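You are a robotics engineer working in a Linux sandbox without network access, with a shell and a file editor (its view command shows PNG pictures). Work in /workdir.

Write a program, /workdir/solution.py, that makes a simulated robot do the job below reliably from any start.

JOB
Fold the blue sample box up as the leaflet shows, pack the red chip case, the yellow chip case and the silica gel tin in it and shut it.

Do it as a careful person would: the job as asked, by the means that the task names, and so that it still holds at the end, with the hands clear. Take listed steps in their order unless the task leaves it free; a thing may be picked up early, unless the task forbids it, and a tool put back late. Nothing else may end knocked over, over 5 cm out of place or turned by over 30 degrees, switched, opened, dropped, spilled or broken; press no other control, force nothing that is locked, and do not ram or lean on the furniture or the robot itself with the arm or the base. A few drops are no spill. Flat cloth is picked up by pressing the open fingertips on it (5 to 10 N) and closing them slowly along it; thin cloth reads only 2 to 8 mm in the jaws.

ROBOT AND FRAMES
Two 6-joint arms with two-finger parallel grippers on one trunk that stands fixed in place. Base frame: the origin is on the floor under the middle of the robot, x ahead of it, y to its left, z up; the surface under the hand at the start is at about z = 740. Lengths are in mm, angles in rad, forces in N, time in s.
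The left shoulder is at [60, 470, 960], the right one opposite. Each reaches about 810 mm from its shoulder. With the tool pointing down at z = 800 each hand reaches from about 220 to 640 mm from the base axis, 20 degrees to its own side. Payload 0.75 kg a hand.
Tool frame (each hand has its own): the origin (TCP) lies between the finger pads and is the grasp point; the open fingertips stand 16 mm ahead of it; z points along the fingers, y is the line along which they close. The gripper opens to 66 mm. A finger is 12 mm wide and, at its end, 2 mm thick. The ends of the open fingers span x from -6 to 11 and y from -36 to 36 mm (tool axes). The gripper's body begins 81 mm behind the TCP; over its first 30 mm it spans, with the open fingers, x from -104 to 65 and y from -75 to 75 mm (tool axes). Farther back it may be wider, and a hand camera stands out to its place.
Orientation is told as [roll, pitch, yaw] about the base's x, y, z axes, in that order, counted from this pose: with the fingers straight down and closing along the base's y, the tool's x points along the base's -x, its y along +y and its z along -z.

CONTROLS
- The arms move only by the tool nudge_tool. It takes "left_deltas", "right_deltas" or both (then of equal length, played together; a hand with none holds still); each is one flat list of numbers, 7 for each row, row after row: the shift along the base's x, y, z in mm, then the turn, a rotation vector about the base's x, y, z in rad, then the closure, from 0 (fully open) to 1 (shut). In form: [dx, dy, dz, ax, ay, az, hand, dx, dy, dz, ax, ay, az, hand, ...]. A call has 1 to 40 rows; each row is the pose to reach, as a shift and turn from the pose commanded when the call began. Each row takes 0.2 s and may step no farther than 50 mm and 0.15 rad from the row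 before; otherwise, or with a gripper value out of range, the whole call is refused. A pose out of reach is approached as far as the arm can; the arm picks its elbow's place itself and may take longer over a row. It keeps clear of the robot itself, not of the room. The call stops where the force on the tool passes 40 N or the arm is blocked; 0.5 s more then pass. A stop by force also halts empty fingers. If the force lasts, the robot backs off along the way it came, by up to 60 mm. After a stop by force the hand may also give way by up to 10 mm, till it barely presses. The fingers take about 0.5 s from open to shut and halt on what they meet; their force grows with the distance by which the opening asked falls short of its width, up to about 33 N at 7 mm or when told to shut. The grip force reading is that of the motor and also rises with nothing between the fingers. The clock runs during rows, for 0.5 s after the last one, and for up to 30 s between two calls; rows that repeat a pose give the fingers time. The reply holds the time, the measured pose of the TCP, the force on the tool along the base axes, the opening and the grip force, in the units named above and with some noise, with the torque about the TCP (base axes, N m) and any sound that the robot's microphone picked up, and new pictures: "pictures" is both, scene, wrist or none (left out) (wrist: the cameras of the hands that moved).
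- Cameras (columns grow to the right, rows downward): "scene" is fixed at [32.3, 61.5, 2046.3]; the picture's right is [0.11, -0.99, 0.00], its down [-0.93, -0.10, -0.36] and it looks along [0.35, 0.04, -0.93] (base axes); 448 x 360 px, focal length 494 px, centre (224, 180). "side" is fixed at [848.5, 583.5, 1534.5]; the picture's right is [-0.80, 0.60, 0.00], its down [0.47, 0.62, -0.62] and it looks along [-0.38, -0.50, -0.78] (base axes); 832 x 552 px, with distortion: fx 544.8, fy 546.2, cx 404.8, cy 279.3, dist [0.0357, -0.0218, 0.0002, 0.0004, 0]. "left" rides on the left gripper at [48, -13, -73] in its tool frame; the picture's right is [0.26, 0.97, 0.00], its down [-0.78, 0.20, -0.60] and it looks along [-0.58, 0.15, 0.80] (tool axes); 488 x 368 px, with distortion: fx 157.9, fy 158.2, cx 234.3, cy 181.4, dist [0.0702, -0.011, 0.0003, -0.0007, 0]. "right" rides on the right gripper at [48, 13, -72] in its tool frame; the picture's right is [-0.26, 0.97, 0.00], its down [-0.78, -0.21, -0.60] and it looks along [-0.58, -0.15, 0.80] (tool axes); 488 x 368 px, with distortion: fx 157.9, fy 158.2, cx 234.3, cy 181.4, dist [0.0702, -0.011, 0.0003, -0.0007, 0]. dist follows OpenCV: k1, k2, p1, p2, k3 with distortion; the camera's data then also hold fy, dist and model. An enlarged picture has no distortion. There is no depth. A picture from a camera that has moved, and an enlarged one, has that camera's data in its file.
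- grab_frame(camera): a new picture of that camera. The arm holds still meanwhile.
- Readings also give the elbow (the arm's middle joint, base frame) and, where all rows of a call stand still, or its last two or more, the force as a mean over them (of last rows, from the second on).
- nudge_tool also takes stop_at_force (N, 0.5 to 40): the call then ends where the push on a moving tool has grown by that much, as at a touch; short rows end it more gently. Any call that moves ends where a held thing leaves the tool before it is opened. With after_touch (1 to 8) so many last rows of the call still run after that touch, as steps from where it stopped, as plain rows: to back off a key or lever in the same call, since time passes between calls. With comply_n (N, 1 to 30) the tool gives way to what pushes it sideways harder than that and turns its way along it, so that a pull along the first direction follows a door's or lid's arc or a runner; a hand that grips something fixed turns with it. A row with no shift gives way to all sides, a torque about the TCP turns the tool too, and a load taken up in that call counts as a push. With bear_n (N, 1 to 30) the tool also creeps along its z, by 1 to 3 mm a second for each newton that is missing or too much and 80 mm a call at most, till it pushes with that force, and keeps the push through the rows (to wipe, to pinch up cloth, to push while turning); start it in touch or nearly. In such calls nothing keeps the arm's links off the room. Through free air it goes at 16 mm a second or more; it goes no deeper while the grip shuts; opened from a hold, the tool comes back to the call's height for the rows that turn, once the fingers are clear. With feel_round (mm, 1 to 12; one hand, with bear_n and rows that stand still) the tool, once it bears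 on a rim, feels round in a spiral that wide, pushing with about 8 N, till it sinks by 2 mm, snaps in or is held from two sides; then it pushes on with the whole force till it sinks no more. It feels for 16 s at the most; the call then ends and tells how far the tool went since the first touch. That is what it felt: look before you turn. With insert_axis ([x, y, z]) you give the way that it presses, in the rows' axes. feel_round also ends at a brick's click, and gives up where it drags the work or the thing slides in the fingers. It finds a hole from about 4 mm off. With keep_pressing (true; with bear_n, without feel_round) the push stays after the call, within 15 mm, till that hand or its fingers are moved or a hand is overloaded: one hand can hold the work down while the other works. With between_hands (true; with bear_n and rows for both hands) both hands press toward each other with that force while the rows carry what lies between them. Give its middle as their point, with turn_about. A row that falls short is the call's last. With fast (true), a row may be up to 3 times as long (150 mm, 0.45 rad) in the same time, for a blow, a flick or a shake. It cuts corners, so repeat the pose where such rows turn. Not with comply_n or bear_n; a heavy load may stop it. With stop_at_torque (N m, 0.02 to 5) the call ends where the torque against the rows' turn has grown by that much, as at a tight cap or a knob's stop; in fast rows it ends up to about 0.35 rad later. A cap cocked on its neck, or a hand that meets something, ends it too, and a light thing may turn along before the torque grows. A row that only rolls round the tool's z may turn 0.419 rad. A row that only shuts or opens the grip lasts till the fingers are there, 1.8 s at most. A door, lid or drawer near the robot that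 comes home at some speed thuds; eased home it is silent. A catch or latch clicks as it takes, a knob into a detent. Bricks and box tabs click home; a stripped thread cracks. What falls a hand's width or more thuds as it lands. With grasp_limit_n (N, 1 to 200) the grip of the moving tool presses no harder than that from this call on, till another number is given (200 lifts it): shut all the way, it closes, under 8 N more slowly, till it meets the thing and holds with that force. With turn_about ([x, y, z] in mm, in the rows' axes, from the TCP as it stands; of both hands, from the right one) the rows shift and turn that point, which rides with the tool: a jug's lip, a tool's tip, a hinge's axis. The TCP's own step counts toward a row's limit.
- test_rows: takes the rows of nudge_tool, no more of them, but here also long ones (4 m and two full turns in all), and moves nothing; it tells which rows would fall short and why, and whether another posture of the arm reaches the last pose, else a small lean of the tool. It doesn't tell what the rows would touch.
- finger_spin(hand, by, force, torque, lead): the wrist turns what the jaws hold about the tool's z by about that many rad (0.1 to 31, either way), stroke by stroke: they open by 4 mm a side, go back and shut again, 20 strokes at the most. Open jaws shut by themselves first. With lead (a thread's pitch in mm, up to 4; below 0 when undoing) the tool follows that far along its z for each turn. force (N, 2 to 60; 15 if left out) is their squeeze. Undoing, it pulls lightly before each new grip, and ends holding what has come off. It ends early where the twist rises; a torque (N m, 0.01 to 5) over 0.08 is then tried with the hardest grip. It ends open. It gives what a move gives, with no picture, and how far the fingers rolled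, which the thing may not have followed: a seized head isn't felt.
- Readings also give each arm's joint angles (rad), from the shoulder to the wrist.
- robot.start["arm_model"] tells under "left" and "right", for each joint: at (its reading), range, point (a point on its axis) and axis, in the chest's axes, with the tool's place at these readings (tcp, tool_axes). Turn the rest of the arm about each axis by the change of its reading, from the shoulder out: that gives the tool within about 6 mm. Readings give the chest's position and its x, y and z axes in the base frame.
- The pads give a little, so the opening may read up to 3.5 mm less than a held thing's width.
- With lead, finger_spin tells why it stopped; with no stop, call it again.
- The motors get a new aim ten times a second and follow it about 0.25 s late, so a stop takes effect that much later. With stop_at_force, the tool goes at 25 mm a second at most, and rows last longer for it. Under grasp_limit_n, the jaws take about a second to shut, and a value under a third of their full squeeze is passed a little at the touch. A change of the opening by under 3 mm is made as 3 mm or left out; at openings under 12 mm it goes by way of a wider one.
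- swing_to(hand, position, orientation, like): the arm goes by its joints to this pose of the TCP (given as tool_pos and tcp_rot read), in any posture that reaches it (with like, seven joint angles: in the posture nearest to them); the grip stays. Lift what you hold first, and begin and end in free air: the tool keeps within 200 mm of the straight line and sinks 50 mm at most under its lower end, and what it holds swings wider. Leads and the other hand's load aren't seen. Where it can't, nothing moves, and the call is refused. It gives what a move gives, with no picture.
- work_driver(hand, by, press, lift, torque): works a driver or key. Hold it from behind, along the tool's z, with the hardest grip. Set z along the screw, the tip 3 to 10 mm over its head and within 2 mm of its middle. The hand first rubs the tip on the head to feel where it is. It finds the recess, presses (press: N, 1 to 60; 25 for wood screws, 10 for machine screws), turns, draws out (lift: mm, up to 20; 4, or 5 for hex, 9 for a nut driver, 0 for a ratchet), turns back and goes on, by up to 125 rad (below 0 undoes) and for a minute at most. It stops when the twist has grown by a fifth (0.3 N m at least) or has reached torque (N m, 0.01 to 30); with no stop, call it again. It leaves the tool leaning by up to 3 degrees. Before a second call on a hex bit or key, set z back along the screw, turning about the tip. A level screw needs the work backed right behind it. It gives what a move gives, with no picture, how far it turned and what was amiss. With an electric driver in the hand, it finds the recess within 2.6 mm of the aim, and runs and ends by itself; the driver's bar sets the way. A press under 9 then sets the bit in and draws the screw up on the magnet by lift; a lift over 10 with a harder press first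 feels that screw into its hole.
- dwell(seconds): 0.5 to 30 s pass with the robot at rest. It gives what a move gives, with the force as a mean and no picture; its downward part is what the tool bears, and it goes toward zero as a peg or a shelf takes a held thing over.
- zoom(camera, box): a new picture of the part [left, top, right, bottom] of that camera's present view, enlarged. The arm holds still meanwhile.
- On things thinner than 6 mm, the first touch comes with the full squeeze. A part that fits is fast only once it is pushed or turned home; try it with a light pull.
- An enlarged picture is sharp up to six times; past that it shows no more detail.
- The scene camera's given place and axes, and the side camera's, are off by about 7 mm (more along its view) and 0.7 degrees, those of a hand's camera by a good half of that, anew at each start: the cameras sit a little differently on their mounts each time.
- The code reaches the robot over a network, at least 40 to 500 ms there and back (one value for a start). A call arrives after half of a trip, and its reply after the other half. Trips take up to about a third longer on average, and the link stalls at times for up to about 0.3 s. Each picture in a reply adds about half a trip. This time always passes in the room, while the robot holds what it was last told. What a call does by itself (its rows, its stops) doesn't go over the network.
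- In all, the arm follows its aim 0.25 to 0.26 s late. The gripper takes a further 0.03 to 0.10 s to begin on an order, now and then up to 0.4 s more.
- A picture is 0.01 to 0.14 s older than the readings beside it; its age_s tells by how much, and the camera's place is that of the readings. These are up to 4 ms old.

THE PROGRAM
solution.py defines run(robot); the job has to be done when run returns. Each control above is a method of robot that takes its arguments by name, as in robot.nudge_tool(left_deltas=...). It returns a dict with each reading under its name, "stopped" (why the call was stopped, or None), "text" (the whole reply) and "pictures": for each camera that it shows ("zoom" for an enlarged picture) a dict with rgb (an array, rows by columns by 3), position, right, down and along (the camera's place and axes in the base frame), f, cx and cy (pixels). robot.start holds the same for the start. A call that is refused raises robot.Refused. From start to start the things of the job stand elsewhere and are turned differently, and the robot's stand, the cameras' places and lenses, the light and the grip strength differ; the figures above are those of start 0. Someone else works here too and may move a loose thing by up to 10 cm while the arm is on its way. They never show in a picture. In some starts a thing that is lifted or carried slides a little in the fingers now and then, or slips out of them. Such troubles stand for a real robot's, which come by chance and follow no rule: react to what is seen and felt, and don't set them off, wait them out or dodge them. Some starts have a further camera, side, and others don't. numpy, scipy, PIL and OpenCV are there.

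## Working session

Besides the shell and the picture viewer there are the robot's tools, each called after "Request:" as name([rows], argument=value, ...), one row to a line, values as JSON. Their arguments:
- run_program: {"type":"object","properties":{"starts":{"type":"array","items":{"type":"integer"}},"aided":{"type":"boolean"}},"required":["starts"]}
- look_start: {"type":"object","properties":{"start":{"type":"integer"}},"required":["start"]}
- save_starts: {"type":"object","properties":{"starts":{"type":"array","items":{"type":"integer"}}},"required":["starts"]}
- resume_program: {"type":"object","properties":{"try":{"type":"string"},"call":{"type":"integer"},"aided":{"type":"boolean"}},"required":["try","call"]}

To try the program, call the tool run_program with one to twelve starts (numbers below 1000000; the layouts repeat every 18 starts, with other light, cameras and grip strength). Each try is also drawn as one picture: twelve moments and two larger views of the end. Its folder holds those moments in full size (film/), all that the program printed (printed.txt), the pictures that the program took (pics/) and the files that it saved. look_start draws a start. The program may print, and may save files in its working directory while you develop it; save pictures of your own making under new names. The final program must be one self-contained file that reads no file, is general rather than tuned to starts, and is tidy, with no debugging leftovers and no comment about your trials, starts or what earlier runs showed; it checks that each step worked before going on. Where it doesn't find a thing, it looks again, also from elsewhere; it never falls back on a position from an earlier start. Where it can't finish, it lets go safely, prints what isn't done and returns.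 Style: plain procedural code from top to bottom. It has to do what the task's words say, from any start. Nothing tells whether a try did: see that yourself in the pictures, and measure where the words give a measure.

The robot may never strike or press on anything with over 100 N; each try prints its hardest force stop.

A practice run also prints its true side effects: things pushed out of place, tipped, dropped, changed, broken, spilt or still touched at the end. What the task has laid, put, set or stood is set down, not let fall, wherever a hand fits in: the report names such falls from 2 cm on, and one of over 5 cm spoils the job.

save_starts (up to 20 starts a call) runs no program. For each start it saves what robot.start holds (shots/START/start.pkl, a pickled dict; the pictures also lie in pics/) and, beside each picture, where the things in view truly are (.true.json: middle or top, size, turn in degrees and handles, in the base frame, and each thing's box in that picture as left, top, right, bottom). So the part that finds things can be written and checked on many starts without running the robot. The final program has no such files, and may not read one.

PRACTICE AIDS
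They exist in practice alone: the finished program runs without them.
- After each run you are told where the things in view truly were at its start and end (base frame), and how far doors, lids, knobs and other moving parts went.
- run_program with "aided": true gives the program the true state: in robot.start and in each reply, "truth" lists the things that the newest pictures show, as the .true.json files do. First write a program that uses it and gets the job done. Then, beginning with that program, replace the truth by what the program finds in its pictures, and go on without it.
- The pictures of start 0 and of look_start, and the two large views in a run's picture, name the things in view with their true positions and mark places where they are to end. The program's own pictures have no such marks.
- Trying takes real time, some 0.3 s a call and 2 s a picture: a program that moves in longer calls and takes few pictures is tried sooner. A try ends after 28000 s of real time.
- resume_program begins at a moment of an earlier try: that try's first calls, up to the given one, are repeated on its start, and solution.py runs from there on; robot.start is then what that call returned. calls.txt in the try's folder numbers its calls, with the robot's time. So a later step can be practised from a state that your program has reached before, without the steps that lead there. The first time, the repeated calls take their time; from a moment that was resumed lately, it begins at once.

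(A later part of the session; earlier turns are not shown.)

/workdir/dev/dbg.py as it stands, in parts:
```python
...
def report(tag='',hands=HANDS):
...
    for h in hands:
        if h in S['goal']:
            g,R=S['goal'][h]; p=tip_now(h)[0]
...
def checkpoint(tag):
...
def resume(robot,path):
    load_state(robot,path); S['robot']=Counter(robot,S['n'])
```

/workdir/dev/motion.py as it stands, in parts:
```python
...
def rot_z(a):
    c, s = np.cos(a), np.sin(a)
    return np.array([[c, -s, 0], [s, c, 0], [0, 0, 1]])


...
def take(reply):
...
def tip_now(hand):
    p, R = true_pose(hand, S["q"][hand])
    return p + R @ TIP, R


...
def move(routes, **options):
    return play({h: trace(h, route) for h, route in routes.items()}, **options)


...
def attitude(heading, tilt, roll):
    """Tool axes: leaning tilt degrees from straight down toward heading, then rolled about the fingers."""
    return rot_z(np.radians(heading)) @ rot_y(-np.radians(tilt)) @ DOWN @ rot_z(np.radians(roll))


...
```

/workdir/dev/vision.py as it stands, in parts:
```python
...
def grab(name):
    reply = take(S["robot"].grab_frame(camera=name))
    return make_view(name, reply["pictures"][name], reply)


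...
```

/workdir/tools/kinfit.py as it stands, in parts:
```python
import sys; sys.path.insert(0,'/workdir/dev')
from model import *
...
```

```bash
cd /workdir; cat dev/motion.py
```

```text
import numpy as np
import cv2
from scipy.ndimage import map_coordinates
from scipy.optimize import least_squares
from scipy.spatial.transform import Rotation

# ---------------------------------------------------------------- basics

HANDS = ("left", "right")
SIGN = {"left": 1.0, "right": -1.0}
TABLE = 740.0
DOWN = np.diag([-1.0, 1.0, -1.0])
UP = np.array([0.0, 0.0, 1.0])
TIP = np.array([3.4, 0.0, 16.0])
OPEN = 66.0
JOINTS = [0, 1, 3, 4, 5, 6]
Q_LOW = np.array([-3.05, -1.81, 0.3, -3.05, -1.83, -3.05])
Q_HIGH = np.array([3.05, 1.22, 3.1, 3.05, 2.19, 3.05])
SAG = np.array([0, 0.00276, 0.0023, 0.006, 0.008, 0])
RUB = np.array([0.002, 0.003, 0.0027, 0.002, 0.003, 0.002])
RUB_LOAD = np.array([0, 0.0016, 0.0015, 0, 0, 0])
CREEP = np.array([0.2, 0.1, 0.25, 0.2, 0.2, 0.2])
STIFF = np.array([200.0, 360, 430, 160, 120, 30])
S = {}


class Trouble(Exception):
    pass


def unit(v):
    v = np.asarray(v, float)
    return v / np.linalg.norm(v)


def turn(v):
    return cv2.Rodrigues(np.asarray(v, float))[0]


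def turn_of(R):
    return Rotation.from_matrix(R).as_rotvec()


def rot_x(a):
    c, s = np.cos(a), np.sin(a)
    return np.array([[1, 0, 0], [0, c, -s], [0, s, c]])


def rot_y(a):
    c, s = np.cos(a), np.sin(a)
    return np.array([[c, 0, s], [0, 1, 0], [-s, 0, c]])


def rot_z(a):
    c, s = np.cos(a), np.sin(a)
    return np.array([[c, -s, 0], [s, c, 0], [0, 0, 1]])


def wrap(a):
    return (a + np.pi) % (2 * np.pi) - np.pi


# ---------------------------------------------------------------- the arms' model

def chain(hand, q):
    """Joint axes, points on them, and the TCP's place and axes."""
    m = SIGN[hand]
    shoulder = np.array([60.0, 470.0 * m, 960.0])
    upper = rot_z(-m * q[0]) @ rot_y(q[1])
    elbow = shoulder + upper @ [59.7, 0, 299.9]
    fore = upper @ rot_y(q[2])
    wrist = elbow + 299.85 * fore[:, 2]
    palm = fore @ rot_z(-m * q[3]) @ rot_y(q[4])
    R = palm @ rot_z(-m * q[5])
    axes = np.array([-m * UP, upper[:, 1], upper[:, 1], -m * fore[:, 2], palm[:, 1], -m * R[:, 2]])
    points = np.array([shoulder, shoulder, elbow, elbow, wrist, wrist])
    return axes, points, wrist + 199.75 * R[:, 2], R


def torques(axes, points, at, force):
    return (axes * np.cross((at - points) / 1000, force)).sum(1)


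def weight_torques(hand, q):
    axes, points, _, R = chain(hand, q)
    shoulder, elbow, wrist = points[1], points[2], points[4]
    masses = [(0.79, 0.25 * shoulder + 0.75 * elbow, 2), (0.73, 0.37 * elbow + 0.63 * wrist, 3),
              (0.7, wrist + R @ [-8, 0, 104], 6)]
    return sum(torques(axes, points, at, -9.81 * kg * UP) * (np.arange(6) < n) for kg, at, n in masses)


def true_pose(hand, q, errors=None, load=None):
    """Where the TCP truly is at these joint readings."""
    e = S["errors"][hand] if errors is None else errors
    load = weight_torques(hand, q) if load is None else load
    _, points, p, R = chain(hand, q + e[:6] + e[6:12] * load)
    lean = turn([e[15], e[16], 0])
    return points[0] + e[12:15] + lean @ (p - points[0]), lean @ R


def ideal_joints(hand, p, R):
    m = SIGN[hand]
    w = p - 199.75 * R[:, 2] - [60.0, 470.0 * m, 960.0]
    upper, fore, bend = np.hypot(59.7, 299.9), 299.85, np.arctan2(59.7, 299.9)
    heading = np.arctan2(w[1], w[0])
    elbow = np.arccos(np.clip((w @ w - upper ** 2 - fore ** 2) / (2 * upper * fore), -1, 0.99))
    lift = np.arctan2(np.hypot(w[0], w[1]), w[2]) - np.arctan2(fore * np.sin(elbow), upper + fore * np.cos(elbow))
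    M = (rot_z(heading) @ rot_y(lift + elbow)).T @ R
    return np.array([-m * heading, lift - bend, elbow + bend, -m * np.arctan2(M[1, 2], M[0, 2]),
                     np.arccos(np.clip(M[2, 2], -1, 1)), -m * np.arctan2(M[2, 1], -M[2, 0])])


def joints_for(hand, tip, R, q, hold=0.0):
    """The joint readings that truly put the fingertips here; hold resists changes of the wrist's joints from q."""
    start, q = q, q.copy()
    damping = np.array([3, 3, 3, hold, 3, hold]) ** 2
    for _ in range(20):
        p, turned = true_pose(hand, q)
        now = p + turned @ TIP
        miss = np.r_[tip - now, 40 * turn_of(R @ turned.T)]
        axes, points, _, _ = chain(hand, q + S["errors"][hand][:6])
        J = np.hstack([np.cross(axes, now - points), 40 * axes]).T
        step = np.linalg.solve(J.T @ J + np.diag(damping) + np.eye(6), J.T @ miss + damping * (start - q) * (hold > 0))
        q = np.clip(q + step * min(1, 0.4 / (np.abs(step).max() + 1e-9)), Q_LOW, Q_HIGH)
        if np.abs(step).max() < 2e-4:
            break
    return q, np.linalg.norm(miss[:3])


def posture(hand, tip, R, near):
    """Of the wrist's two postures for this pose, the one that is nearer and clear of the joints' ends."""
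    q = ideal_joints(hand, tip - R @ TIP, R)
    options = [q, np.r_[q[:3], wrap(q[3] + np.pi), -q[4], wrap(q[5] + np.pi)]]
    costs = [np.abs(o - near)[3:].sum() + 12 * np.maximum(np.abs(o[[3, 5]]) - 2.3, 0).sum() + 99 * (o[4] < -1.6) for o in options]
    return joints_for(hand, tip, R, np.clip(options[int(np.argmin(costs))], Q_LOW, Q_HIGH), 2.0)[0]


def reach_with(hand, tip, q):
    """Puts the fingertips here by the first three joints alone."""
    q = q.copy()
    for _ in range(12):
        p, R = true_pose(hand, q)
        axes, points, _, _ = chain(hand, q)
        J = np.cross(axes[:3], p + R @ TIP - points[:3]).T
        step = np.linalg.solve(J.T @ J + 900 * np.eye(3), J.T @ (tip - p - R @ TIP))
        q[:3] = np.clip(q[:3] + step, Q_LOW[:3], Q_HIGH[:3])
        if np.abs(step).max() < 2e-4:
            break
    return q


# ---------------------------------------------------------------- moving

def read_pose(reply, hand):
    R = Rotation.from_euler("xyz", reply[hand + "_tcp_rot"]).as_matrix() @ DOWN
    return np.array(reply[hand + "_tool_pos"], float), R


def take(reply):
    S["reply"] = reply
    for hand in HANDS:
        if hand + "_joint angles" in reply:
            q = np.array(reply[hand + "_joint angles"], float)[JOINTS]
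            axes, points, p, _ = chain(hand, q)
            J = np.cross(axes, p - points).T
            miss = np.array(reply[hand + "_tool_pos"]) - p
            S["q"][hand] = q + J.T @ np.linalg.solve(J @ J.T + 300 ** 2 * np.eye(3), miss)
            S["gap"][hand], S["readings"] = reply[hand + "_finger_gap"], reply
    return reply


def tip_now(hand):
    p, R = true_pose(hand, S["q"][hand])
    return p + R @ TIP, R


def aim_for(hand, q, way, push):
    """The joint aim that brings the soft, rubbing joints to q, coming this way and pushing so."""
    load = weight_torques(hand, q)
    axes, points, p, R = chain(hand, q)
    return (q - SAG * load + way * (RUB + RUB_LOAD * np.abs(load))
            + torques(axes, points, p + R @ TIP, push) / STIFF)


def send(aims, grips, **options):
    """Plays joint aims (one list a hand) as rows of nudge_tool."""
    hands = list(aims)
    rows = {h: [] for h in hands}
    last = {h: S["aim"][h] for h in hands}
    for k in range(len(aims[hands[0]])):
        legs = {}
        for h in hands:
            (p0, R0), last[h] = last[h], chain(h, aims[h][k])[2:]
            legs[h] = (p0, R0, last[h][0] - p0, turn_of(last[h][1] @ R0.T))
        parts = 1 + int(max(max(np.linalg.norm(leg[2]) / 49, np.linalg.norm(leg[3]) / 0.145) for leg in legs.values()))
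        for h, (p0, R0, shift, swing) in legs.items():
            rows[h] += [(p0 + shift * t, turn(swing * t) @ R0, grips[h][k]) for t in np.arange(1, parts + 1) / parts]
    total = len(rows[hands[0]])
    size = int(np.ceil(total / np.ceil(total / 40)))
    for first in range(0, total, size):
        call = {k: v for k, v in options.items() if k != "pictures" or first + size >= total}
        for h in hands:
            p0, R0 = S["aim"][h]
            flat = []
            for p, R, grip in rows[h][first:first + size]:
                flat += [*(p - p0), *turn_of(R @ R0.T), grip]
            call[h + "_deltas"] = [float(v) for v in flat]
            S["aim"][h], S["grip"][h] = (p, R), grip
        reply = take(S["robot"].nudge_tool(**call))
        if reply["stopped"]:
            print("STOPPED", reply["stopped"])
            S["aim"], S["adrift"] = {h: read_pose(reply, h) for h in HANDS}, set(HANDS)
            break
    return reply


def play(paths, rest=1, **options):
    """Follows paths of (joints, grip, push), one a hand, making up for sag and friction."""
    count = max(len(path) for path in paths.values())
    aims, grips = {h: [] for h in paths}, {h: [] for h in paths}
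    before = {h: (S["q"][h], S["grip"][h], S["push"][h]) for h in paths}
    ways = {h: np.zeros(6) for h in paths}

    def add(states):
        for h, (q, grip, push) in states.items():
            aims[h].append(aim_for(h, q, ways[h], push))
            grips[h].append(grip)
    for k in range(count + rest):
        here = {h: path[min(k, len(path) - 1)] for h, path in paths.items()}
        old = ways
        ways = {h: np.clip((1 - CREEP) * old[h] + (here[h][0] - before[h][0]) / 0.001, -1, 1) for h in paths}
        if any(np.abs(ways[h] - old[h])[:3].max() > 0.9 for h in paths):
            add(before)
        add(here)
        before = here
    ways = {h: np.zeros(6) for h in paths}
    add(before)
    for h in paths:
        p, R = true_pose(h, before[h][0])
        S["goal"][h], S["push"][h] = (p + R @ TIP, R), before[h][2]
    return send(aims, grips, **options)


def to(p, R=None, gap=None, push=(0, 0, 0), step=30, free=False):
    """A way point for the point between the fingertips, step mm a row; a free move turns the wrist joint by joint."""
    return {"p": np.asarray(p, float), "R": R, "gap": gap, "push": np.asarray(push, float), "step": step, "free": free}


def trace(hand, route):
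    q, grip, push = S["q"][hand], S["grip"][hand], S["push"][hand]
    p, R = tip_now(hand)
    path = []
    for w in route:
        R1 = R if w["R"] is None else w["R"]
        grip1 = grip if w["gap"] is None else float(np.clip(1 - w["gap"] / OPEN, 0, 1))
        q0, q1 = q, posture(hand, w["p"], R1, q) if w["free"] else q
        swing = turn_of(R1 @ R.T)
        n = max(1, int(max(np.linalg.norm(w["p"] - p) / w["step"], np.linalg.norm(swing) / min(0.125, 0.015 * w["step"]),
                           np.abs(q1 - q0).max() / 0.2, np.linalg.norm(w["push"] - push) / 2.5, abs(grip1 - grip) * 3) + 0.99))
        for t in np.arange(1, n + 1) / n:
            if w["free"]:
                q = reach_with(hand, p + (w["p"] - p) * t, np.r_[q[:3], (q0 + (q1 - q0) * t)[3:]])
            else:
                q, miss = joints_for(hand, p + (w["p"] - p) * t, turn(swing * t) @ R, q, 8.0)
                if miss > 2:
                    print("REACH", hand, np.round(p + (w["p"] - p) * t), round(miss, 1), np.round(q, 2))
            path.append((q, grip + (grip1 - grip) * t, push + (w["push"] - push) * t))
        p, R, grip, push = w["p"], R1, grip1, w["push"]
    return path


def move(routes, **options):
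    return play({h: trace(h, route) for h, route in routes.items()}, **options)


def settle(hands, within=1.0, tries=3):
    """Creeps up on the last goal till the fingertips are there."""
    goals = {h: S["goal"][h] for h in hands}
    extra = {h: np.zeros(3) for h in hands}
    for _ in range(tries):
        paths = {}
        for h in hands:
            miss = goals[h][0] - tip_now(h)[0]
            if np.linalg.norm(miss) > within:
                paths[h] = [(reach_with(h, goals[h][0] + extra[h], S["q"][h]), S["grip"][h], S["push"][h])]
                extra[h] += 0.7 * miss
        if not paths:
            break
        play(paths)
    S["goal"].update(goals)


def attitude(heading, tilt, roll):
    """Tool axes: leaning tilt degrees from straight down toward heading, then rolled about the fingers."""
    return rot_z(np.radians(heading)) @ rot_y(-np.radians(tilt)) @ DOWN @ rot_z(np.radians(roll))


def swing(hand, q):
    p, R = chain(hand, q)[2:]
    like = np.insert(q, 2, 0.0)
    take(S["robot"].swing_to(hand=hand, position=p.tolist(), like=like.tolist(),
                             orientation=Rotation.from_matrix(R @ DOWN).as_euler("xyz").tolist()))
    S["aim"][hand], S["push"][hand] = (p, R), np.zeros(3)


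def begin(robot):
    S.clear()
    S.update(robot=robot, q={}, gap={}, goal={})
    take(robot.start)
    S["errors"] = {h: np.zeros(23) for h in HANDS}
    S["aim"] = {h: read_pose(robot.start, h) for h in HANDS}
    S["grip"] = {h: 0.0 for h in HANDS}
    S["push"] = {h: np.zeros(3) for h in HANDS}
```

```bash
cd /workdir; cat dev/vision.py dev/setup_.py dev/dbg.py
```

```text
from motion import *

# ---------------------------------------------------------------- the box's model
# Box frame: origin under the middle of the floor panel, u across, v toward the lid, z up.

CARD = 2.7


def both_halves(half):
    return half + [(-u, v) for u, v in half[::-1]]


def make_panels():
    """name, parent, a point of the crease, the crease's axis, outline in the flat blank."""
    panels = [
        ("floor", None, (0, 0), (1, 0), both_halves([(81.5, -86.6), (81.5, 86.6)])),
        ("front", "floor", (0, -86.6), (-1, 0), both_halves([(81.5, -86.6), (83.1, -92), (83.1, -137.6)])),
        ("top", "front", (0, -137.6), (-1, 0), both_halves([(78.7, -137.6), (78.5, -144.4)])),
        ("inner", "top", (0, -144.4), (-1, 0),
         both_halves([(78.5, -144.4), (75, -192), (63, -192), (60, -195), (30, -195), (27, -192)])),
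        ("back", "floor", (0, 86.6), (1, 0), both_halves([(81.5, 86.6), (81.5, 137.5)])),
        ("lid", "back", (0, 137.5), (1, 0), both_halves([(77.8, 137.5), (77.8, 300.4)])),
        ("flap", "lid", (0, 300.4), (1, 0), both_halves([(72, 300.4), (60.2, 342)]))]
    wing = [(77, 143.8), (85.7, 145.4), (93.5, 150.5), (103, 160.6), (111.7, 174), (120.1, 190.7), (120.1, 276), (77, 293)]
    ear = [(84.8, 83.2), (84.8, 141.5), (120.2, 141.5), (130.6, 121.5), (130.6, 83.2)]
    for s, tag in ((-1, "-"), (1, "+")):
        panels += [
            ("side" + tag, "floor", (81.5 * s, 0), (0, -s),
             [(u * s, v) for u, v in [(81.5, -83.2), (132.7, -83.2), (132.7, 83.2), (81.5, 83.2)]]),
            ("front ear" + tag, "side" + tag, (0, -83.2), (-1, 0), [(u * s, -v) for u, v in ear]),
            ("back ear" + tag, "side" + tag, (0, 83.2), (1, 0), [(u * s, v) for u, v in ear]),
            ("wing" + tag, "lid", (77 * s, 0), (0, -s), [(u * s, v) for u, v in wing])]
    return panels


PANELS = make_panels()
PART = {panel[0]: i for i, panel in enumerate(PANELS)}


def make_rim():
    """Points along the panels' outlines: panel, place, outward direction."""
    rim = []
    for i, panel in enumerate(PANELS):
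        poly = np.array(panel[4], float)
        sense = np.sign(cv2.contourArea(poly.astype(np.float32), True))
        for a, b in zip(poly, np.roll(poly, -1, 0)):
            length = np.linalg.norm(b - a)
            if length > 7:
                d = (b - a) / length
                for t in np.linspace(1.5, length - 1.5, 2 * max(1, int(length / 6)) + 1)[1::2]:
                    rim.append([i, *(a + d * t), CARD / 2, sense * d[1], -sense * d[0], 0])
    rim = np.array(rim)
    return rim[:, 0].astype(int), rim[:, 1:4], rim[:, 4:7]


RIM_PANEL, RIM_AT, RIM_OUT = make_rim()


def panel_frames(box):
    """box = x, y, yaw and the fold of each panel after the floor; gives each panel's turn and shift."""
    Rs, ts = [rot_z(box[2])], [np.array([box[0], box[1], TABLE])]
    for i, (_, parent, at, axis, _) in enumerate(PANELS[1:], 1):
        Q = rot_x(axis[0] * box[2 + i]) if axis[0] else rot_y(axis[1] * box[2 + i])
        pivot = np.array([*at, CARD / 2])
        Rs.append(Rs[PART[parent]] @ Q)
        ts.append(ts[PART[parent]] + Rs[PART[parent]] @ (pivot - Q @ pivot))
    return np.array(Rs), np.array(ts)


def on_panel(box, name, u, v, lift=0.0):
    Rs, ts = panel_frames(box)
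    return Rs[PART[name]] @ [u, v, CARD / 2 + lift] + ts[PART[name]]


def box_hulls(box):
    Rs, ts = panel_frames(box)
    return [np.array([[u, v, CARD / 2] for u, v in panel[4]]) @ R.T + t for panel, R, t in zip(PANELS, Rs, ts)]


def block(xs, ys, zs):
    return np.array([[x, y, z] for x in xs for y in ys for z in zs], float)


def hand_hulls(hand, p, R, gap):
    """Convex pieces of the gripper, the two fingers first."""
    finger = np.vstack([block((-2, 9), (0, 2), (16,)), block((-27, 28), (3, 23), (-45,)), block((-22, 22), (5, 25), (-81,))])
    pieces = [(finger + [0, gap / 2, 0]) * [1, s, 1] for s in (1, -1)]
    pieces += [block((-24, 24), (-75, 75), (-81, -115)), block((20, 63), np.array([-13, 13]) - 13 * SIGN[hand], (-64, -92)),
               block((-106, -20), (-22, 22), (-84, -135)), block((-30, 30), (-30, 30), (-115, -220))]
    return [piece @ R.T + p for piece in pieces]


def arm_hulls(hand, q, gap):
    points = chain(hand, q + S["errors"][hand][:6])[1] + S["errors"][hand][12:15]
    cube = block((-28, 28), (-28, 28), (-28, 28))
    return hand_hulls(hand, *true_pose(hand, q), gap) + [np.vstack([cube + points[2], cube + points[4]]),
                                                         np.vstack([1.5 * cube + points[1], 1.5 * cube + points[2]])]


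# ---------------------------------------------------------------- pictures

def make_view(name, picture, reply):
    """A picture without distortion, with all that is needed to place its camera."""
    rgb, f = picture["rgb"], picture["f"]
    if "dist" in picture:
        K = np.array([[f, 0, picture["cx"] - 0.5], [0, picture.get("fy", f), picture["cy"] - 0.5], [0, 0, 1]])
        ideal = K.copy()
        ideal[1, 1] = f
        maps = cv2.initUndistortRectifyMap(K, np.asarray(picture["dist"], float), None, ideal, rgb.shape[1::-1], cv2.CV_32FC1)
        rgb = cv2.remap(rgb, *maps, cv2.INTER_CUBIC)
    U, _, V = np.linalg.svd(np.column_stack([picture[k] for k in ("right", "down", "along")]))
    view = {"name": name, "rgb": rgb, "f": f, "centre": np.array([picture["cx"], picture["cy"]]) - 0.5,
            "read": (np.array(picture["position"], float), U @ V), "q": dict(S["q"]), "gap": dict(S["gap"])}
    if name in HANDS:
        view["load"] = weight_torques(name, S["q"][name])
    return view


def camera_of(view, errors=None):
    """The camera's true place and axes."""
    name, (at, axes) = view["name"], view["read"]
    e = S["errors"][name] if errors is None else errors
    if name not in HANDS:
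        return at + e[:3], turn(e[3:]) @ axes
    p0, R0 = chain(name, view["q"][name])[2:]
    p, R = true_pose(name, view["q"][name], e, view["load"])
    return p + R @ (R0.T @ (at - p0) + e[17:20]), R @ turn(e[20:23]) @ R0.T @ axes


def project(view, camera, points):
    local = (np.atleast_2d(points) - camera[0]) @ camera[1]
    return view["centre"] + view["f"] * local[:, :2] / np.maximum(local[:, 2:], 1e-3)


def paint(mask, view, camera, points, value=1, convex=True):
    local = (points - camera[0]) @ camera[1]
    near = 12.0
    if local[:, 2].min() < near:
        ahead, behind = local[local[:, 2] >= near], local[local[:, 2] < near]
        cuts = [a + (b - a) * (a[2] - near) / (a[2] - b[2]) for a in ahead for b in behind]
        local, convex = np.array(list(ahead) + cuts), True
    if len(local) > 2:
        px = np.round(8 * (view["centre"] + view["f"] * local[:, :2] / local[:, 2:])).astype(np.int32)
        cv2.fillPoly(mask, [cv2.convexHull(px) if convex else px], value, shift=3)


def robot_mask(view, camera, margin=2):
    mask = np.zeros(view["rgb"].shape[:2], np.uint8)
    for hand in HANDS:
        hulls = arm_hulls(hand, view["q"][hand], view["gap"][hand])
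        for hull in hulls[:2] if hand == view["name"] else hulls:
            paint(mask, view, camera, hull)
    return cv2.dilate(mask, np.ones((2 * margin + 1,) * 2, np.uint8))


def sample(image, px, fill=0.0, order=1):
    return map_coordinates(image, [px[..., 1], px[..., 0]], order=order, cval=fill)


def colours(view):
    """How blue and how bright each pixel is."""
    if "blue" not in view:
        rgb = cv2.GaussianBlur(view["rgb"].astype(np.float32), (0, 0), 0.7)
        view["blue"], view["bright"] = rgb[..., 2] - rgb[..., 0], rgb.mean(2)
    return view["blue"], view["bright"]


def find_edges(view, camera, box, reach):
    """Matches the model's outline with the places where the picture's blue ends, within reach pixels."""
    Rs, ts = panel_frames(box)
    R, t = Rs[RIM_PANEL], ts[RIM_PANEL]
    local = RIM_AT.copy()
    facing = ((camera[0] - np.einsum("nij,nj->ni", R, local) - t) * R[:, :, 2]).sum(1)
    local[:, 2] += np.sign(facing) * CARD / 2
    world, out = np.einsum("nij,nj->ni", R, local) + t, np.einsum("nij,nj->ni", R, RIM_OUT)
    px = project(view, camera, world)
    along = project(view, camera, world + np.cross(out, R[:, :, 2])) - px
    normal = along[:, ::-1] * [1, -1] / (np.linalg.norm(along, axis=1)[:, None] + 1e-9)
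    normal *= np.sign(((project(view, camera, world + out) - px) * normal).sum(1))[:, None]
    depth = (world - camera[0]) @ camera[1][:, 2]
    model = np.zeros(view["rgb"].shape[:2], np.uint8)
    for hull in box_hulls(box):
        paint(model, view, camera, hull, convex=False)
    scale = view["f"] / np.maximum(depth, 20)
    clear = (depth > 20) & (np.abs(facing) > 0.12 * np.linalg.norm(world - camera[0], axis=1))
    for gap in (2.0 + 1.0 * scale, 3.0 + 3.5 * scale):
        clear &= sample(model, px + gap[:, None] * normal, 1, 0) == 0
    index = np.flatnonzero(clear)
    px, normal = px[index], normal[index]
    steps = np.arange(-reach - 3, reach + 3.01, 0.5)
    line = px[:, None] + steps[None, :, None] * normal[:, None]
    blue, bright = (sample(image, line, np.nan) for image in colours(view))
    hidden = sample(robot_mask(view, camera), line, 1, 0)
    with np.errstate(invalid="ignore"):
        good = ((blue[:, :-12] > 12 + 0.12 * bright[:, :-12]) & (blue[:, 12:] < 0.45 * blue[:, :-12])
                & (bright[:, 12:] > 0.45 * bright[:, :-12]) & (hidden[:, 12:] + hidden[:, :-12] == 0))
    drop = np.where(good, np.nan_to_num(blue[:, 4:-8] - blue[:, 8:-4]), 0)
    best = (drop * (1 - 0.5 * np.abs(steps[6:-6]) / reach)).argmax(1)
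    rows = np.arange(len(index))
    found = (drop[rows, best] > 6) & (best > 0) & (best < drop.shape[1] - 1)
    near = np.clip(best[:, None] + np.arange(-3, 4), 0, drop.shape[1] - 1)
    weight = np.maximum(drop[rows[:, None], near] - 0.5 * drop[rows, best][:, None], 0) + 1e-9
    shift = (weight * steps[6:-6][near]).sum(1) / weight.sum(1)
    return {"panel": RIM_PANEL[index][found], "local": local[index][found], "normal": normal[found],
            "px": (px + shift[:, None] * normal)[found], "sought": int((hidden[:, len(steps) // 2] == 0).sum())}


def edge_misses(view, camera, frames, edges):
    world = np.einsum("nij,nj->ni", frames[0][edges["panel"]], edges["local"]) + frames[1][edges["panel"]]
    return ((project(view, camera, world) - edges["px"]) * edges["normal"]).sum(1)


def fit_edges(views, start, spread, unpack, reaches, guess=None):
    """Robust least squares over the values that unpack(view, x) turns into a camera and a box."""
    x = (start if guess is None else guess).copy()
    for reach in reaches:
        edges = [find_edges(view, *unpack(view, x), reach) for view in views]
        slopes = []
        for view, e in zip(views, edges):
            def misses(y):
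                camera, box = unpack(view, y)
                return edge_misses(view, camera, panel_frames(box), e)
            r = misses(x)
            J = np.zeros((len(r), len(x)))
            for i in view.get("uses", np.flatnonzero(spread)):
                y = x.copy()
                y[i] += 0.01 * spread[i]
                J[:, i] = (misses(y) - r) / 0.01
            slopes.append((r, J))
        r, J = np.concatenate([s[0] for s in slopes]), np.vstack([s[1] for s in slopes])
        prior = np.divide(x - start, spread, out=np.zeros(len(x)), where=spread > 0)
        step = np.zeros(len(x))
        for _ in range(6):
            w = 1 / (1 + ((r + J @ step) / (0.3 * reach)) ** 2) / (0.5 * reach) ** 2
            H = J.T @ (J * w[:, None]) + np.eye(len(x))
            step = -np.linalg.solve(H, J.T @ (w * r) + prior)
        x += step * spread
    agree = np.sum(np.abs(r + J @ step) < 1.2) / max(1, sum(e["sought"] for e in edges))
    return x, spread * np.sqrt(np.diag(np.linalg.inv(H))), agree


def views_of(reply):
    return [make_view(name, picture, reply) for name, picture in reply["pictures"].items()]


def grab(name):
    reply = take(S["robot"].grab_frame(camera=name))
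    return make_view(name, reply["pictures"][name], reply)


def zoom_on(name, points, margin):
    """An enlarged picture of a fixed camera that holds these points."""
    wide = S["wide"][name]
    camera = camera_of(wide)
    px = project(wide, camera, points)
    pad = margin * wide["f"] / np.linalg.norm(np.mean(points, 0) - camera[0])
    size = np.array(wide["rgb"].shape[1::-1], float)
    low, high = np.clip(px.min(0) - pad, 0, size - 20), np.clip(px.max(0) + pad, 20, size)
    reply = take(S["robot"].zoom(camera=name, box=[float(v) for v in (*low, *high)]))
    return make_view(name, reply["pictures"]["zoom"], reply)


def table_map(view, image, xs, ys, z=TABLE):
    """The picture as it lies on a level plane: rows along x, columns along y."""
    X, Y = np.meshgrid(xs, ys, indexing="ij")
    px = project(view, camera_of(view), np.column_stack([X.ravel(), Y.ravel(), np.full(X.size, z)]))
    px = px.reshape(*X.shape, 2).astype(np.float32)
    return cv2.remap(image, px[..., 0], px[..., 1], cv2.INTER_LINEAR)


def search_box(view, box):
    """Tries all places and turns of the box, folded as given, on the blue of a view from above."""
    cell, half = 4.0, 95
    xs, ys = np.arange(250 - half * cell, 680 + half * cell, cell), np.arange(-400 - half * cell, 400 + half * cell, cell)
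    blue, bright = colours(view)
    score = np.where(blue > 12 + 0.12 * bright, 1, -1).astype(np.float32) * (robot_mask(view, camera_of(view)) == 0)
    plan = table_map(view, score, xs, ys)
    best = (-np.inf, None)
    for yaw in np.radians(np.arange(0, 360, 3)):
        shape = np.zeros((2 * half + 1,) * 2, np.uint8)
        for hull in box_hulls(np.r_[0, 0, yaw, box[3:]]):
            cv2.fillPoly(shape, [np.round(hull[:, 1::-1] / cell + half).astype(np.int32)], 1)
        pattern = 2.0 * shape - cv2.dilate(shape, np.ones((11, 11), np.uint8))
        match = cv2.matchTemplate(plan, pattern.astype(np.float32), cv2.TM_CCORR) / np.abs(pattern).sum()
        i, j = np.unravel_index(match.argmax(), match.shape)
        if match[i, j] > best[0]:
            best = (match[i, j], np.r_[xs[i + half], ys[j + half], yaw, box[3:]])
    return best


# ---------------------------------------------------------------- calibration

ARM_SPREAD = np.r_[0.02, 0.02, 0.02, 0.05, 0.05, 0.05, 0, 0.001, 0.003, 0.005, 0.005, 0, 8, 8, 6, 0.008, 0.008,
                   2, 2, 2, 0.006, 0.006, 0.006]
CAMERA_SPREAD = np.r_[6, 6, 8, 0.01, 0.01, 0.01]


def calibrate(views, box):
    """Fits the errors of the arms and of all cameras, and the blank's place, to views of the flat blank."""
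    names = sorted({view["name"] for view in views})
    spreads = [ARM_SPREAD if name in HANDS else CAMERA_SPREAD for name in names]
    ends = np.cumsum([3] + [len(s) for s in spreads])
    span = {name: slice(a, b) for name, a, b in zip(names, ends, ends[1:])}
    spread = np.concatenate([[30, 30, 0.1]] + spreads)
    for view in views:
        view["uses"] = [i for i in np.r_[0:3, span[view["name"]]] if spread[i] > 0]

    def unpack(view, x):
        return camera_of(view, x[span[view["name"]]]), np.r_[x[:3], box[3:]]
    x, _, agree = fit_edges(views, np.r_[box[:3], np.zeros(len(spread) - 3)], spread, unpack, (28, 22, 16, 10, 6, 4, 2, 2))
    for name in names:
        S["errors"][name] = x[span[name]]
    for view in views:
        del view["uses"]
    return np.r_[x[:3], box[3:]], agree
from vision import *
FLAT = np.zeros(len(PANELS) + 2)


def park(hands=HANDS):
    routes = {}
    for h in hands:
        p = tip_now(h)[0]
        routes[h] = [to([p[0], p[1], max(p[2], 900)], step=40),
                     to([300, 400 * SIGN[h], 1000], attitude(-15 * SIGN[h], 10, 0), step=45, free=True)]
    move(routes)


def survey():
    S["wide"] = {v["name"]: v for v in views_of(S["robot"].start) if v["name"] not in HANDS}
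    for name in S["wide"]:
        S["errors"][name] = np.zeros(6)
    for h in HANDS:
        swing(h, ideal_joints(h, np.array([300, 400 * SIGN[h], 1020.]), attitude(-15 * SIGN[h], 10, 0)))
    score, box = search_box(grab("scene"), FLAT)
    print("blank", score, box[:3])
    views = [zoom_on(name, np.vstack(box_hulls(box)), 50) for name in S["wide"]]
    middle = on_panel(box, "floor", 0, 70)
    looks = [(-40, 150, 170, -40, 5, 0), (-50, 90, 110, -50, 20, 0), (-20, 110, 100, -95, 35, 60), (20, 120, 100, -90, 35, -50),
             (-40, 150, 90, -50, 10, -110), (-70, 140, 100, 0, 35, -60), (-60, 150, 90, -10, 30, 60), (-50, 150, 80, -50, 5, 100)]
    for dx, dy, dz, heading, tilt, roll in looks:
        routes = {h: [to([middle[0] + dx, np.clip(middle[1], -120, 120) + dy * SIGN[h], TABLE + dz],
                                attitude(heading * SIGN[h], tilt, roll * SIGN[h]), step=40, free=True)] for h in HANDS}
        views += views_of(move(routes, rest=2, pictures="wrist"))
    S["box"], agree = calibrate(views, box)
    print("calibrated", agree, S["box"][:3])
    return views
from vision import *
import pickle,os,json
np.set_printoptions(suppress=True,precision=1,linewidth=200)
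def overlay(view,box,name=None,scale=2,edges=None):
    cam=camera_of(view); im=cv2.resize(view['rgb'],None,fx=scale,fy=scale,interpolation=cv2.INTER_CUBIC)
    Rs,ts=panel_frames(box); W=np.einsum('nij,nj->ni',Rs[RIM_PANEL],RIM_AT)+ts[RIM_PANEL]
    for u,v in (project(view,cam,W)+0.5)*scale:
        if abs(u)<5e3 and abs(v)<5e3: cv2.circle(im,(int(u),int(v)),1,(255,0,0),-1)
    if edges is not None:
        for u,v in (edges['px']+0.5)*scale: cv2.circle(im,(int(u),int(v)),1,(0,255,0),-1)
    if name: cv2.imwrite(name,im[...,::-1])
    return im
def truth_of(r=None):
    r=r or S['reply']; return {t['name'].replace('blue sample box ',''):t for t in r.get('truth',[])}
def angles(r=None):
    T=truth_of(r); b=T.get('blue sample box',{})
    return str(b.get('centre'))+str(b.get('yaw'))+' t'+str(b.get('tilt'))+' '+' '.join(f"{''.join(w[0] if i<len(n.split())-1 else w for i,w in enumerate(n.split()))}={t['now']:.0f}" for n,t in sorted(T.items()) if 'now' in t and abs(t['now'])>0.5)
def report(tag='',hands=HANDS):
    r=S['readings']; s=f"{tag} t={r['time']:.0f}"
    for h in hands:
        if h in S['goal']:
            g,R=S['goal'][h]; p=tip_now(h)[0]
            s+=f" | {h[0]} {p-[0,0,TABLE]} e{p-g} F{np.array(r[h+'_ft_force'])} g{S['gap'][h]}"
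    print(s,'|',angles() if 'truth' in S['reply'] else '')
def save_state(name='state.pkl'):
    pickle.dump({k:v for k,v in S.items() if k not in('robot',)},open(name,'wb'))
def load_state(robot,path):
    S.clear(); S.update(pickle.load(open(path,'rb'))); S['robot']=robot; take(robot.start)
def ncall():
    return S['robot'].n
class Counter:
    def __init__(s,robot,n=0): s.r=robot; s.n=n; s.start=robot.start; s.Refused=robot.Refused
    def __getattr__(s,k):
        f=getattr(s.r,k)
        def g(**a): s.n+=1; return f(**a)
        return g
def checkpoint(tag):
    S['n']=ncall(); save_state(f'cp_{tag}.pkl'); print(f'CHECKPOINT {tag} call {S["n"]} ')
def resume(robot,path):
    load_state(robot,path); S['robot']=Counter(robot,S['n'])
```

```bash
cd /workdir; ls runs/010_start0 runs/010_start0/pics runs/010_start0/film view pics | head -100; cat runs/010_start0/printed.txt; cat shots/0/pics/*scene.true.json | head -150
```

```text
pics:

runs/010_start0:
calls.txt
cp_lifted.pkl
film
film.png
pics
printed.txt
solution.py

runs/010_start0/film:
00_49s.png
01_49s.png
02_49s.png
03_56s.png
04_62s.png
05_62s.png
06_62s.png
07_62s.png
08_68s.png
09_75s.png
10_75s.png
11_76s.png

runs/010_start0/pics:
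022_scene.json
022_scene.png
029_zoom.json
029_zoom.png
030_scene.json
030_scene.png

view:
a.png
b.png
cal.pkl
mosaic.npy
scenes0.png
scenes1.png
[[ 0.   1.   0.1]
 [ 1.  -0.  -0. ]
 [-0.   0.1 -1. ]]
 t=56 | l [328.7  63.8  13.8] e[-0.6  2.2 -0.8] F[-0.1  0.  -0.1] g65.9 | r [430.7 -33.    5.6] e[-0.3 -0.5  1.5] F[-3.4 -2.7  9.4] g0.0 | [434.0, 21.0, 741.0]-2.0 t0 
down t=60 | l [328.8  62.9   4.2] e[-0.5  1.2  0.6] F[-1.1  3.1 -0.3] g65.9 | [434.0, 21.0, 741.0]-2.0 t0 
press t=62 | l [337.9  63.1   5.2] e[3.3 1.7 1. ] F[-2.2 -0.4 -0.3] g65.9 | [435.0, 21.0, 742.0]-2.0 t0 
arc 5 t=64 | l [338.7  61.6  10.2] e[3.9 0.1 1.5] F[ 1.1 -1.6  0.2] g65.9 | [435.0, 21.0, 741.0]-3.0 t0 
arc 10 t=66 | l [340.3  61.4  14.3] e[4.9 0.  1.3] F[ 1.3 -3.9 -1.2] g65.9 | [435.0, 21.0, 741.0]-3.0 t0 
arc 20 t=68 | l [342.   62.3  23.1] e[4.3 1.  1.5] F[-0.4  0.1 -0.4] g65.9 | [435.0, 21.0, 741.0]-3.0 t0 
arc 30 t=70 | l [344.1  61.8  30.3] e[2.7 0.6 0.6] F[-0.9  1.9 -1.5] g65.9 | [435.0, 21.0, 741.0]-3.0 t0 
release t=72 | l [326.6  60.9  25.9] e[-0.7 -0.8 -0.7] F[-0.1  0.  -0.3] g65.9 | [435.0, 21.0, 741.0]-3.0 t0 
3s t=76 | [435.0, 21.0, 741.0]-3.0 t0 
CHECKPOINT lifted call 27 
{"time_s": 0.0, "things": [{"name": "blue sample box", "centre": [434.0, 20.0, 741.0], "size": [163.0, 173.0, 3.0], "yaw": -3.0, "tilt": 0, "foot_top_z": [740.0, 743.0], "box": [219, 175, 290, 242]}, {"name": "red chip case", "centre": [616.0, -199.0, 749.0], "size": [50.0, 50.0, 18.0], "yaw": -67.0, "tilt": 0, "foot_top_z": [740.0, 757.0], "box": [328, 143, 351, 162]}, {"name": "blue sample box inside", "top": [434.0, 22.0, 743.0], "size": [136.0, 136.0], "yaw": -3.0}, {"name": "yellow chip case", "centre": [430.0, -234.0, 749.0], "size": [50.0, 50.0, 18.0], "yaw": 151.0, "tilt": 0, "foot_top_z": [740.0, 757.0]},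 {"name": "silica gel tin", "centre": [633.0, 447.0, 748.0], "size": [45.0, 45.0, 17.0], "yaw": -105.0, "tilt": 0, "foot_top_z": [740.0, 757.0], "box": [106, 117, 123, 134]}, {"name": "blue sample box left front ear", "centre": [322.0, -87.0, 741.0], "handles": [[331.0, -111.0, 741.0]], "moves": "turns", "axis": [-1.0, 0.04, 0.0], "pivot": [322.0, -58.0, 741.0], "now": -0.0, "shut_open": [90.0, 0.0], "box": [280, 243, 305, 262]}, {"name": "blue sample box left lid wing", "centre": [347.0, 247.0, 741.0], "handles": [[332.0, 259.0, 741.0]], "moves": "turns", "axis": [0.04, 1.0, 0.0], "pivot": [366.0, 243.0, 741.0], "now": 0.0, "shut_open": [90.0, 0.0], "box": [144, 219, 198, 240]}, {"name": "blue sample box wall top", "centre": [428.0, -121.0, 741.0], "moves": "turns", "axis": [-1.0, 0.04, 0.0], "pivot": [428.0, -117.0, 741.0], "now": -0.0, "shut_open": [90.0, 0.0], "box": [303, 189, 311, 244]}, {"name": "blue sample box inner wall", "centre": [426.0, -149.0, 741.0], "handles": [[426.0, -166.0, 741.0]], "moves": "turns", "axis": [-1.0, 0.04, 0.0], "pivot": [427.0, -124.0, 741.0], "now": -0.0, "shut_open": [90.0, 0.0], "box": [305, 189, 325, 246]}, {"name": "blue sample box front wall", "centre": [429.0, -92.0, 741.0], "moves": "turns", "axis": [-1.0, 0.04, 0.0], "pivot": [430.0, -66.0, 741.0], "now": -0.0, "shut_open": [90.0, 0.0], "box": [284, 185, 309, 245]}, {"name": "blue sample box left back ear", "centre": [332.0, 137.0, 741.0], "handles": [[343.0, 158.0, 741.0]], "moves": "turns", "axis": [1.0, -0.04, 0.0], "pivot": [330.0, 108.0, 741.0], "now": 0.0, "shut_open": [90.0, 0.0], "box": [196, 230, 220, 250]}, {"name": "blue sample box lid", "centre": [443.0, 239.0, 741.0], "moves": "turns", "axis": [1.0, -0.04, 0.0], "pivot": [440.0, 158.0, 741.0], "now": 0.0, "shut_open":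 [90.0, 0.0], "box": [141, 173, 208, 228]}, {"name": "blue sample box back wall", "centre": [439.0, 132.0, 741.0], "moves": "turns", "axis": [1.0, -0.04, 0.0], "pivot": [438.0, 107.0, 741.0], "now": -0.0, "shut_open": [90.0, 0.0], "box": [200, 173, 229, 232]}, {"name": "blue sample box left side", "centre": [327.0, 25.0, 741.0], "moves": "turns", "axis": [0.04, 1.0, 0.0], "pivot": [352.0, 24.0, 741.0], "now": -0.0, "shut_open": [90.0, 0.0], "box": [217, 232, 283, 260]}, {"name": "blue sample box lid flap", "centre": [448.0, 342.0, 741.0], "handles": [[448.0, 356.0, 741.0]], "moves": "turns", "axis": [1.0, -0.04, 0.0], "pivot": [447.0, 321.0, 741.0], "now": 0.0, "shut_open": [90.0, 0.0], "box": [127, 195, 145, 216]}, {"name": "blue sample box right lid wing", "centre": [540.0, 238.0, 741.0], "handles": [[556.0, 249.0, 741.0]], "moves": "turns", "axis": [-0.04, -1.0, 0.0], "pivot": [520.0, 236.0, 741.0], "now": 0.0, "shut_open": [90.0, 0.0], "box": [192, 166, 206, 170]}]}
```

View /workdir/start0/pics/000_side.png

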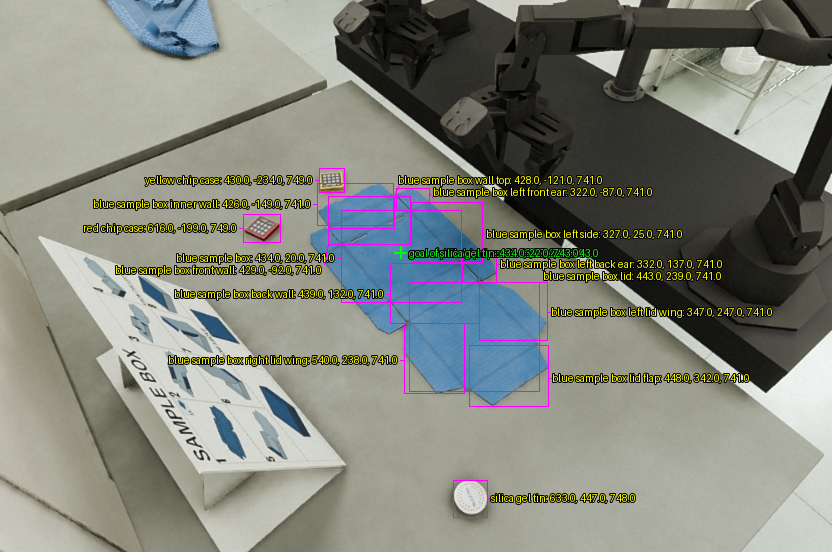

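View /workdir/runs/010_start0/pics/029_zoom.png

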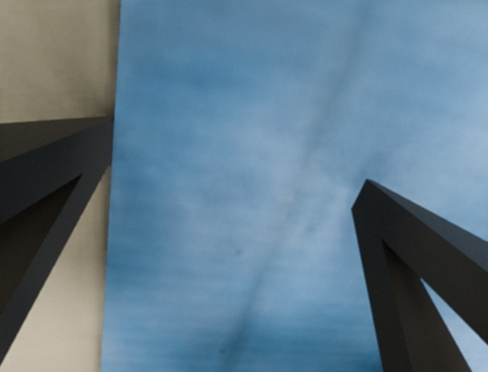

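View /workdir/runs/010_start0/film/06_62s.png

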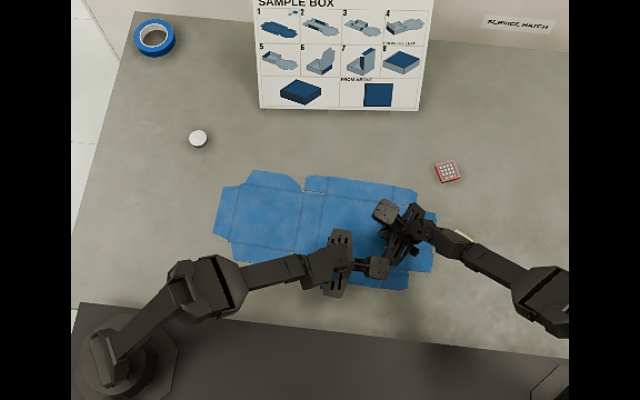

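```bash
cd /workdir; cat > solution.py <<'EOF'
import sys,pickle,time; sys.path.insert(0,'/workdir/dev')
from dbg import *
from setup_ import *
def B(u,v,z): return rot_z(S['box'][2])@[u,v,z]+[S['box'][0],S['box'][1],TABLE]
def A(h,t,r): return rot_z(S['box'][2])@attitude(h,t,r)
def run(robot):
    resume(robot,'/workdir/runs/008_start0/cp_cal.pkl')
    R=A(0,12,90); fy=R[:,1]*np.sign(R[2,1]); U=rot_z(S['box'][2])[:,0]
    F=lambda u,z: B(u,35,z)+33*fy
    def where():
        p=tip_now('left')[0]-33*fy; return rot_z(-S['box'][2])@(p-B(0,0,0))
    move({'right':[to(B(0,-55,80),A(70,35,0),0,free=True),to(B(0,-55,12),step=15),to(B(0,-55,4),push=(0,0,-15),step=4)],
          'left':[to(F(-142,120),R,66,free=True),to(F(-142,10),step=15)]}); report()
    move({'left':[to(F(-140,-1),push=(0,0,-6),step=3)]}); report('down',['left']); print(where())
    z0=where()[2]
    move({'left':[to(F(-131,z0),push=10*U-4*UP,step=2)]}); report('press',['left']); print(where())
    S['robot'].zoom(camera='left',box=[130,90,340,230]); grab('scene')
    u0=where()[0]
    for a in (0,4,8,12,20,30,45):
        t=np.radians(a); r=-81.5-u0
        move({'left':[to(F(-81.5-r*np.cos(t),z0+r*np.sin(t)),push=10*(U*np.cos(t)-UP*np.sin(t)),step=2)]}); report(f'arc {a}',['left']); print(where())
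    move({'left':[to(F(-145,40),step=4)]}); report('release',['left'])
    take(S['robot'].dwell(seconds=3)); report('3s',[])
    take(S['robot'].dwell(seconds=20)); report('23s',[])
    checkpoint('lifted')
EOF
```

```text
(no output)
```

Request:
resume_program(try="008_start0", call=15, aided=true)

```text
start 0: the program ran to its end; ended at 105 s after 15 calls; force stops 0; side effects: flat box is still touched; picture: runs/011_start0/film.png
truly, at the start (base frame, mm): blue sample box middle [434.0, 20.0, 741.0], turned -3.0 degrees; red chip case middle [616.0, -199.0, 749.0], turned -67.0 degrees; blue sample box inside top [434.0, 22.0, 743.0], turned -3.0 degrees; yellow chip case middle [430.0, -234.0, 749.0], turned 151.0 degrees; silica gel tin middle [633.0, 447.0, 748.0], turned -105.0 degrees; blue sample box left front ear middle [322.0, -87.0, 741.0], turned to -0.0 degrees (shut 90.0, open 0.0); blue sample box left lid wing middle [347.0, 247.0, 741.0], turned to 0.0 degrees (shut 90.0, open 0.0); blue sample box wall top middle [428.0, -121.0, 741.0], turned to -0.0 degrees (shut 90.0, open 0.0); blue sample box inner wall middle [426.0, -149.0, 741.0], turned to -0.0 degrees (shut 90.0, open 0.0); blue sample box front wall middle [429.0, -92.0, 741.0], turned to -0.0 degrees (shut 90.0, open 0.0); blue sample box left back ear middle [332.0, 137.0, 741.0], turned to 0.0 degrees (shut 90.0, open 0.0); blue sample box lid middle [443.0, 239.0, 741.0], turned to 0.0 degrees (shut 90.0, open 0.0); blue sample box back wall middle [439.0, 132.0, 741.0], turned to -0.0 degrees (shut 90.0, open 0.0); blue sample box left side middle [327.0, 25.0, 741.0], turned to -0.0 degrees (shut 90.0, open 0.0); blue sample box lid flap middle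 [448.0, 342.0, 741.0], turned to 0.0 degrees (shut 90.0, open 0.0); blue sample box right lid wing middle [540.0, 238.0, 741.0], turned to 0.0 degrees (shut 90.0, open 0.0)
truly, at the end (base frame, mm): blue sample box middle [439.0, 20.0, 741.0], turned -4.0 degrees; red chip case middle [616.0, -199.0, 749.0], turned -67.0 degrees; blue sample box inside top [439.0, 22.0, 743.0], turned -4.0 degrees; yellow chip case middle [430.0, -234.0, 749.0], turned 151.0 degrees; silica gel tin middle [633.0, 447.0, 748.0], turned -105.0 degrees; blue sample box front wall middle [432.0, -92.0, 742.0], turned to 0.0 degrees (shut 90.0, open 0.0); blue sample box left side middle [332.0, 27.0, 742.0], turned to 1.1 degrees (shut 90.0, open 0.0); blue sample box wall top middle [430.0, -121.0, 742.0], turned to -0.0 degrees (shut 90.0, open 0.0); blue sample box left back ear middle [340.0, 139.0, 742.0], turned to 0.0 degrees (shut 90.0, open 0.0); blue sample box inner wall middle [428.0, -149.0, 742.0], turned to -0.0 degrees (shut 90.0, open 0.0); blue sample box left front ear middle [325.0, -85.0, 742.0], turned to 0.0 degrees (shut 90.0, open 0.0); blue sample box right front ear middle [539.0, -99.0, 742.0], turned to 0.0 degrees (shut 90.0, open 0.0); blue sample box right side middle [546.0, 13.0, 742.0], turned to 0.0 degrees (shut 90.0, open 0.0); blue sample box back wall middle [446.0, 132.0, 741.0], turned to -0.0 degrees (shut 90.0, open 0.0); blue sample box left lid wing middle [357.0, 249.0, 742.0], turned to 0.0 degrees (shut 90.0, open 0.0); blue sample box right back ear middle [553.0, 125.0, 742.0], turned to 0.0 degrees (shut 90.0, open 0.0)
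truly, parts that move: blue sample box left front ear turns from 90 (shut) to 0 (open) degrees: -0 at the start, -0 to -0 on the way, 0 at the end; blue sample box left lid wing turns from 90 (shut) to 0 (open) degrees: 0 at the start, 0 to 0 on the way, 0 at the end; blue sample box wall top turns from 90 (shut) to 0 (open) degrees: -0 at the start, -0 to -0 on the way, -0 at the end; blue sample box inner wall turns from 90 (shut) to 0 (open) degrees: -0 at the start, -0 to -0 on the way, -0 at the end; blue sample box front wall turns from 90 (shut) to 0 (open) degrees: -0 at the start, -0 to -0 on the way, 0 at the end; blue sample box left back ear turns from 90 (shut) to 0 (open) degrees: 0 at the start, 0 to 0 on the way, 0 at the end; blue sample box lid turns from 90 (shut) to 0 (open) degrees: 0 at the start, 0 to 0 on the way, 0 at the end; blue sample box back wall turns from 90 (shut) to 0 (open) degrees: -0 at the start, -0 to -0 on the way, -0 at the end
 t=57 | l [323.5  63.3  16. ] e[-1.5  1.5 -0.8] F[-1.3  2.3 -0.2] g65.9 | r [430.1 -32.5   5.5] e[-0.8 -0.   1.5] F[-0.6 -0.4 11.9] g0.0 | [435.0, 22.0, 741.0]-2.0 t0 
down t=59 | l [324.   63.9   6.6] e[-2.9  2.2  0.8] F[-3.   6.   6.6] g65.9 | [435.0, 22.0, 741.0]-2.0 t0 
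[-143.    37.1   -0.2]
press t=62 | l [339.   64.4   6.7] e[3.1 3.1 0.1] F[-3.   2.8  0. ] g65.9 | [436.0, 21.0, 741.0]-3.0 t0 
[-128.    38.2   -0.2]
arc 0 t=64 | l [340.7  63.2   6.7] e[1.8 1.9 0.1] F[-6.   4.8 -0.7] g65.9 | [437.0, 21.0, 741.0]-3.0 t0 
[-126.3   37.    -0.1]
arc 4 t=66 | l [342.2  63.    8.1] e[ 3.2  1.7 -1.7] F[-2.2 -1.2 -2.3] g65.9 | [439.0, 20.0, 741.0]-3.0 t0 lside=1
[-124.8   36.8    1.3]
arc 8 t=67 | l [342.5  63.2  10.6] e[ 3.2  1.9 -2.5] F[-2.2  0.5 -3. ] g65.9 | [439.0, 20.0, 741.0]-4.0 t0 lside=3
[-124.5   37.1    3.7]
arc 12 t=70 | l [350.2  64.7  17.2] e[10.3  3.5  0.9] F[ 2.3 -3.7 -1.7] g65.9 | [439.0, 20.0, 741.0]-4.0 t0 lside=1
[-116.9   38.9   10.3]
arc 20 t=72 | l [351.7  65.1  22.5] e[10.   4.  -0.1] F[ 2.  -3.6 -0.8] g65.9 | [439.0, 20.0, 741.0]-4.0 t0 lside=1
[-115.4   39.4   15.6]
arc 30 t=74 | l [352.7  64.2  28.7] e[ 7.6  3.2 -1.2] F[ 0.  -0.8 -1.1] g65.9 | [439.0, 20.0, 741.0]-4.0 t0 lside=1
[-114.3   38.5   21.8]
arc 45 t=77 | l [358.2  66.5  35.3] e[ 5.7  5.8 -4.2] F[-2.2  2.8 -0.6] g65.9 | [439.0, 20.0, 741.0]-4.0 t0 lside=1
[-108.9   41.    28.5]
release t=80 | l [321.2  61.2  45.8] e[-0.7 -0.8 -1.1] F[ 1.7 -3.5 -0.7] g65.9 | [439.0, 20.0, 741.0]-4.0 t0 lside=1
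3s t=84 | [439.0, 20.0, 741.0]-4.0 t0 lside=1
23s t=104 | [439.0, 20.0, 741.0]-4.0 t0 lside=1
CHECKPOINT lifted call 30
```

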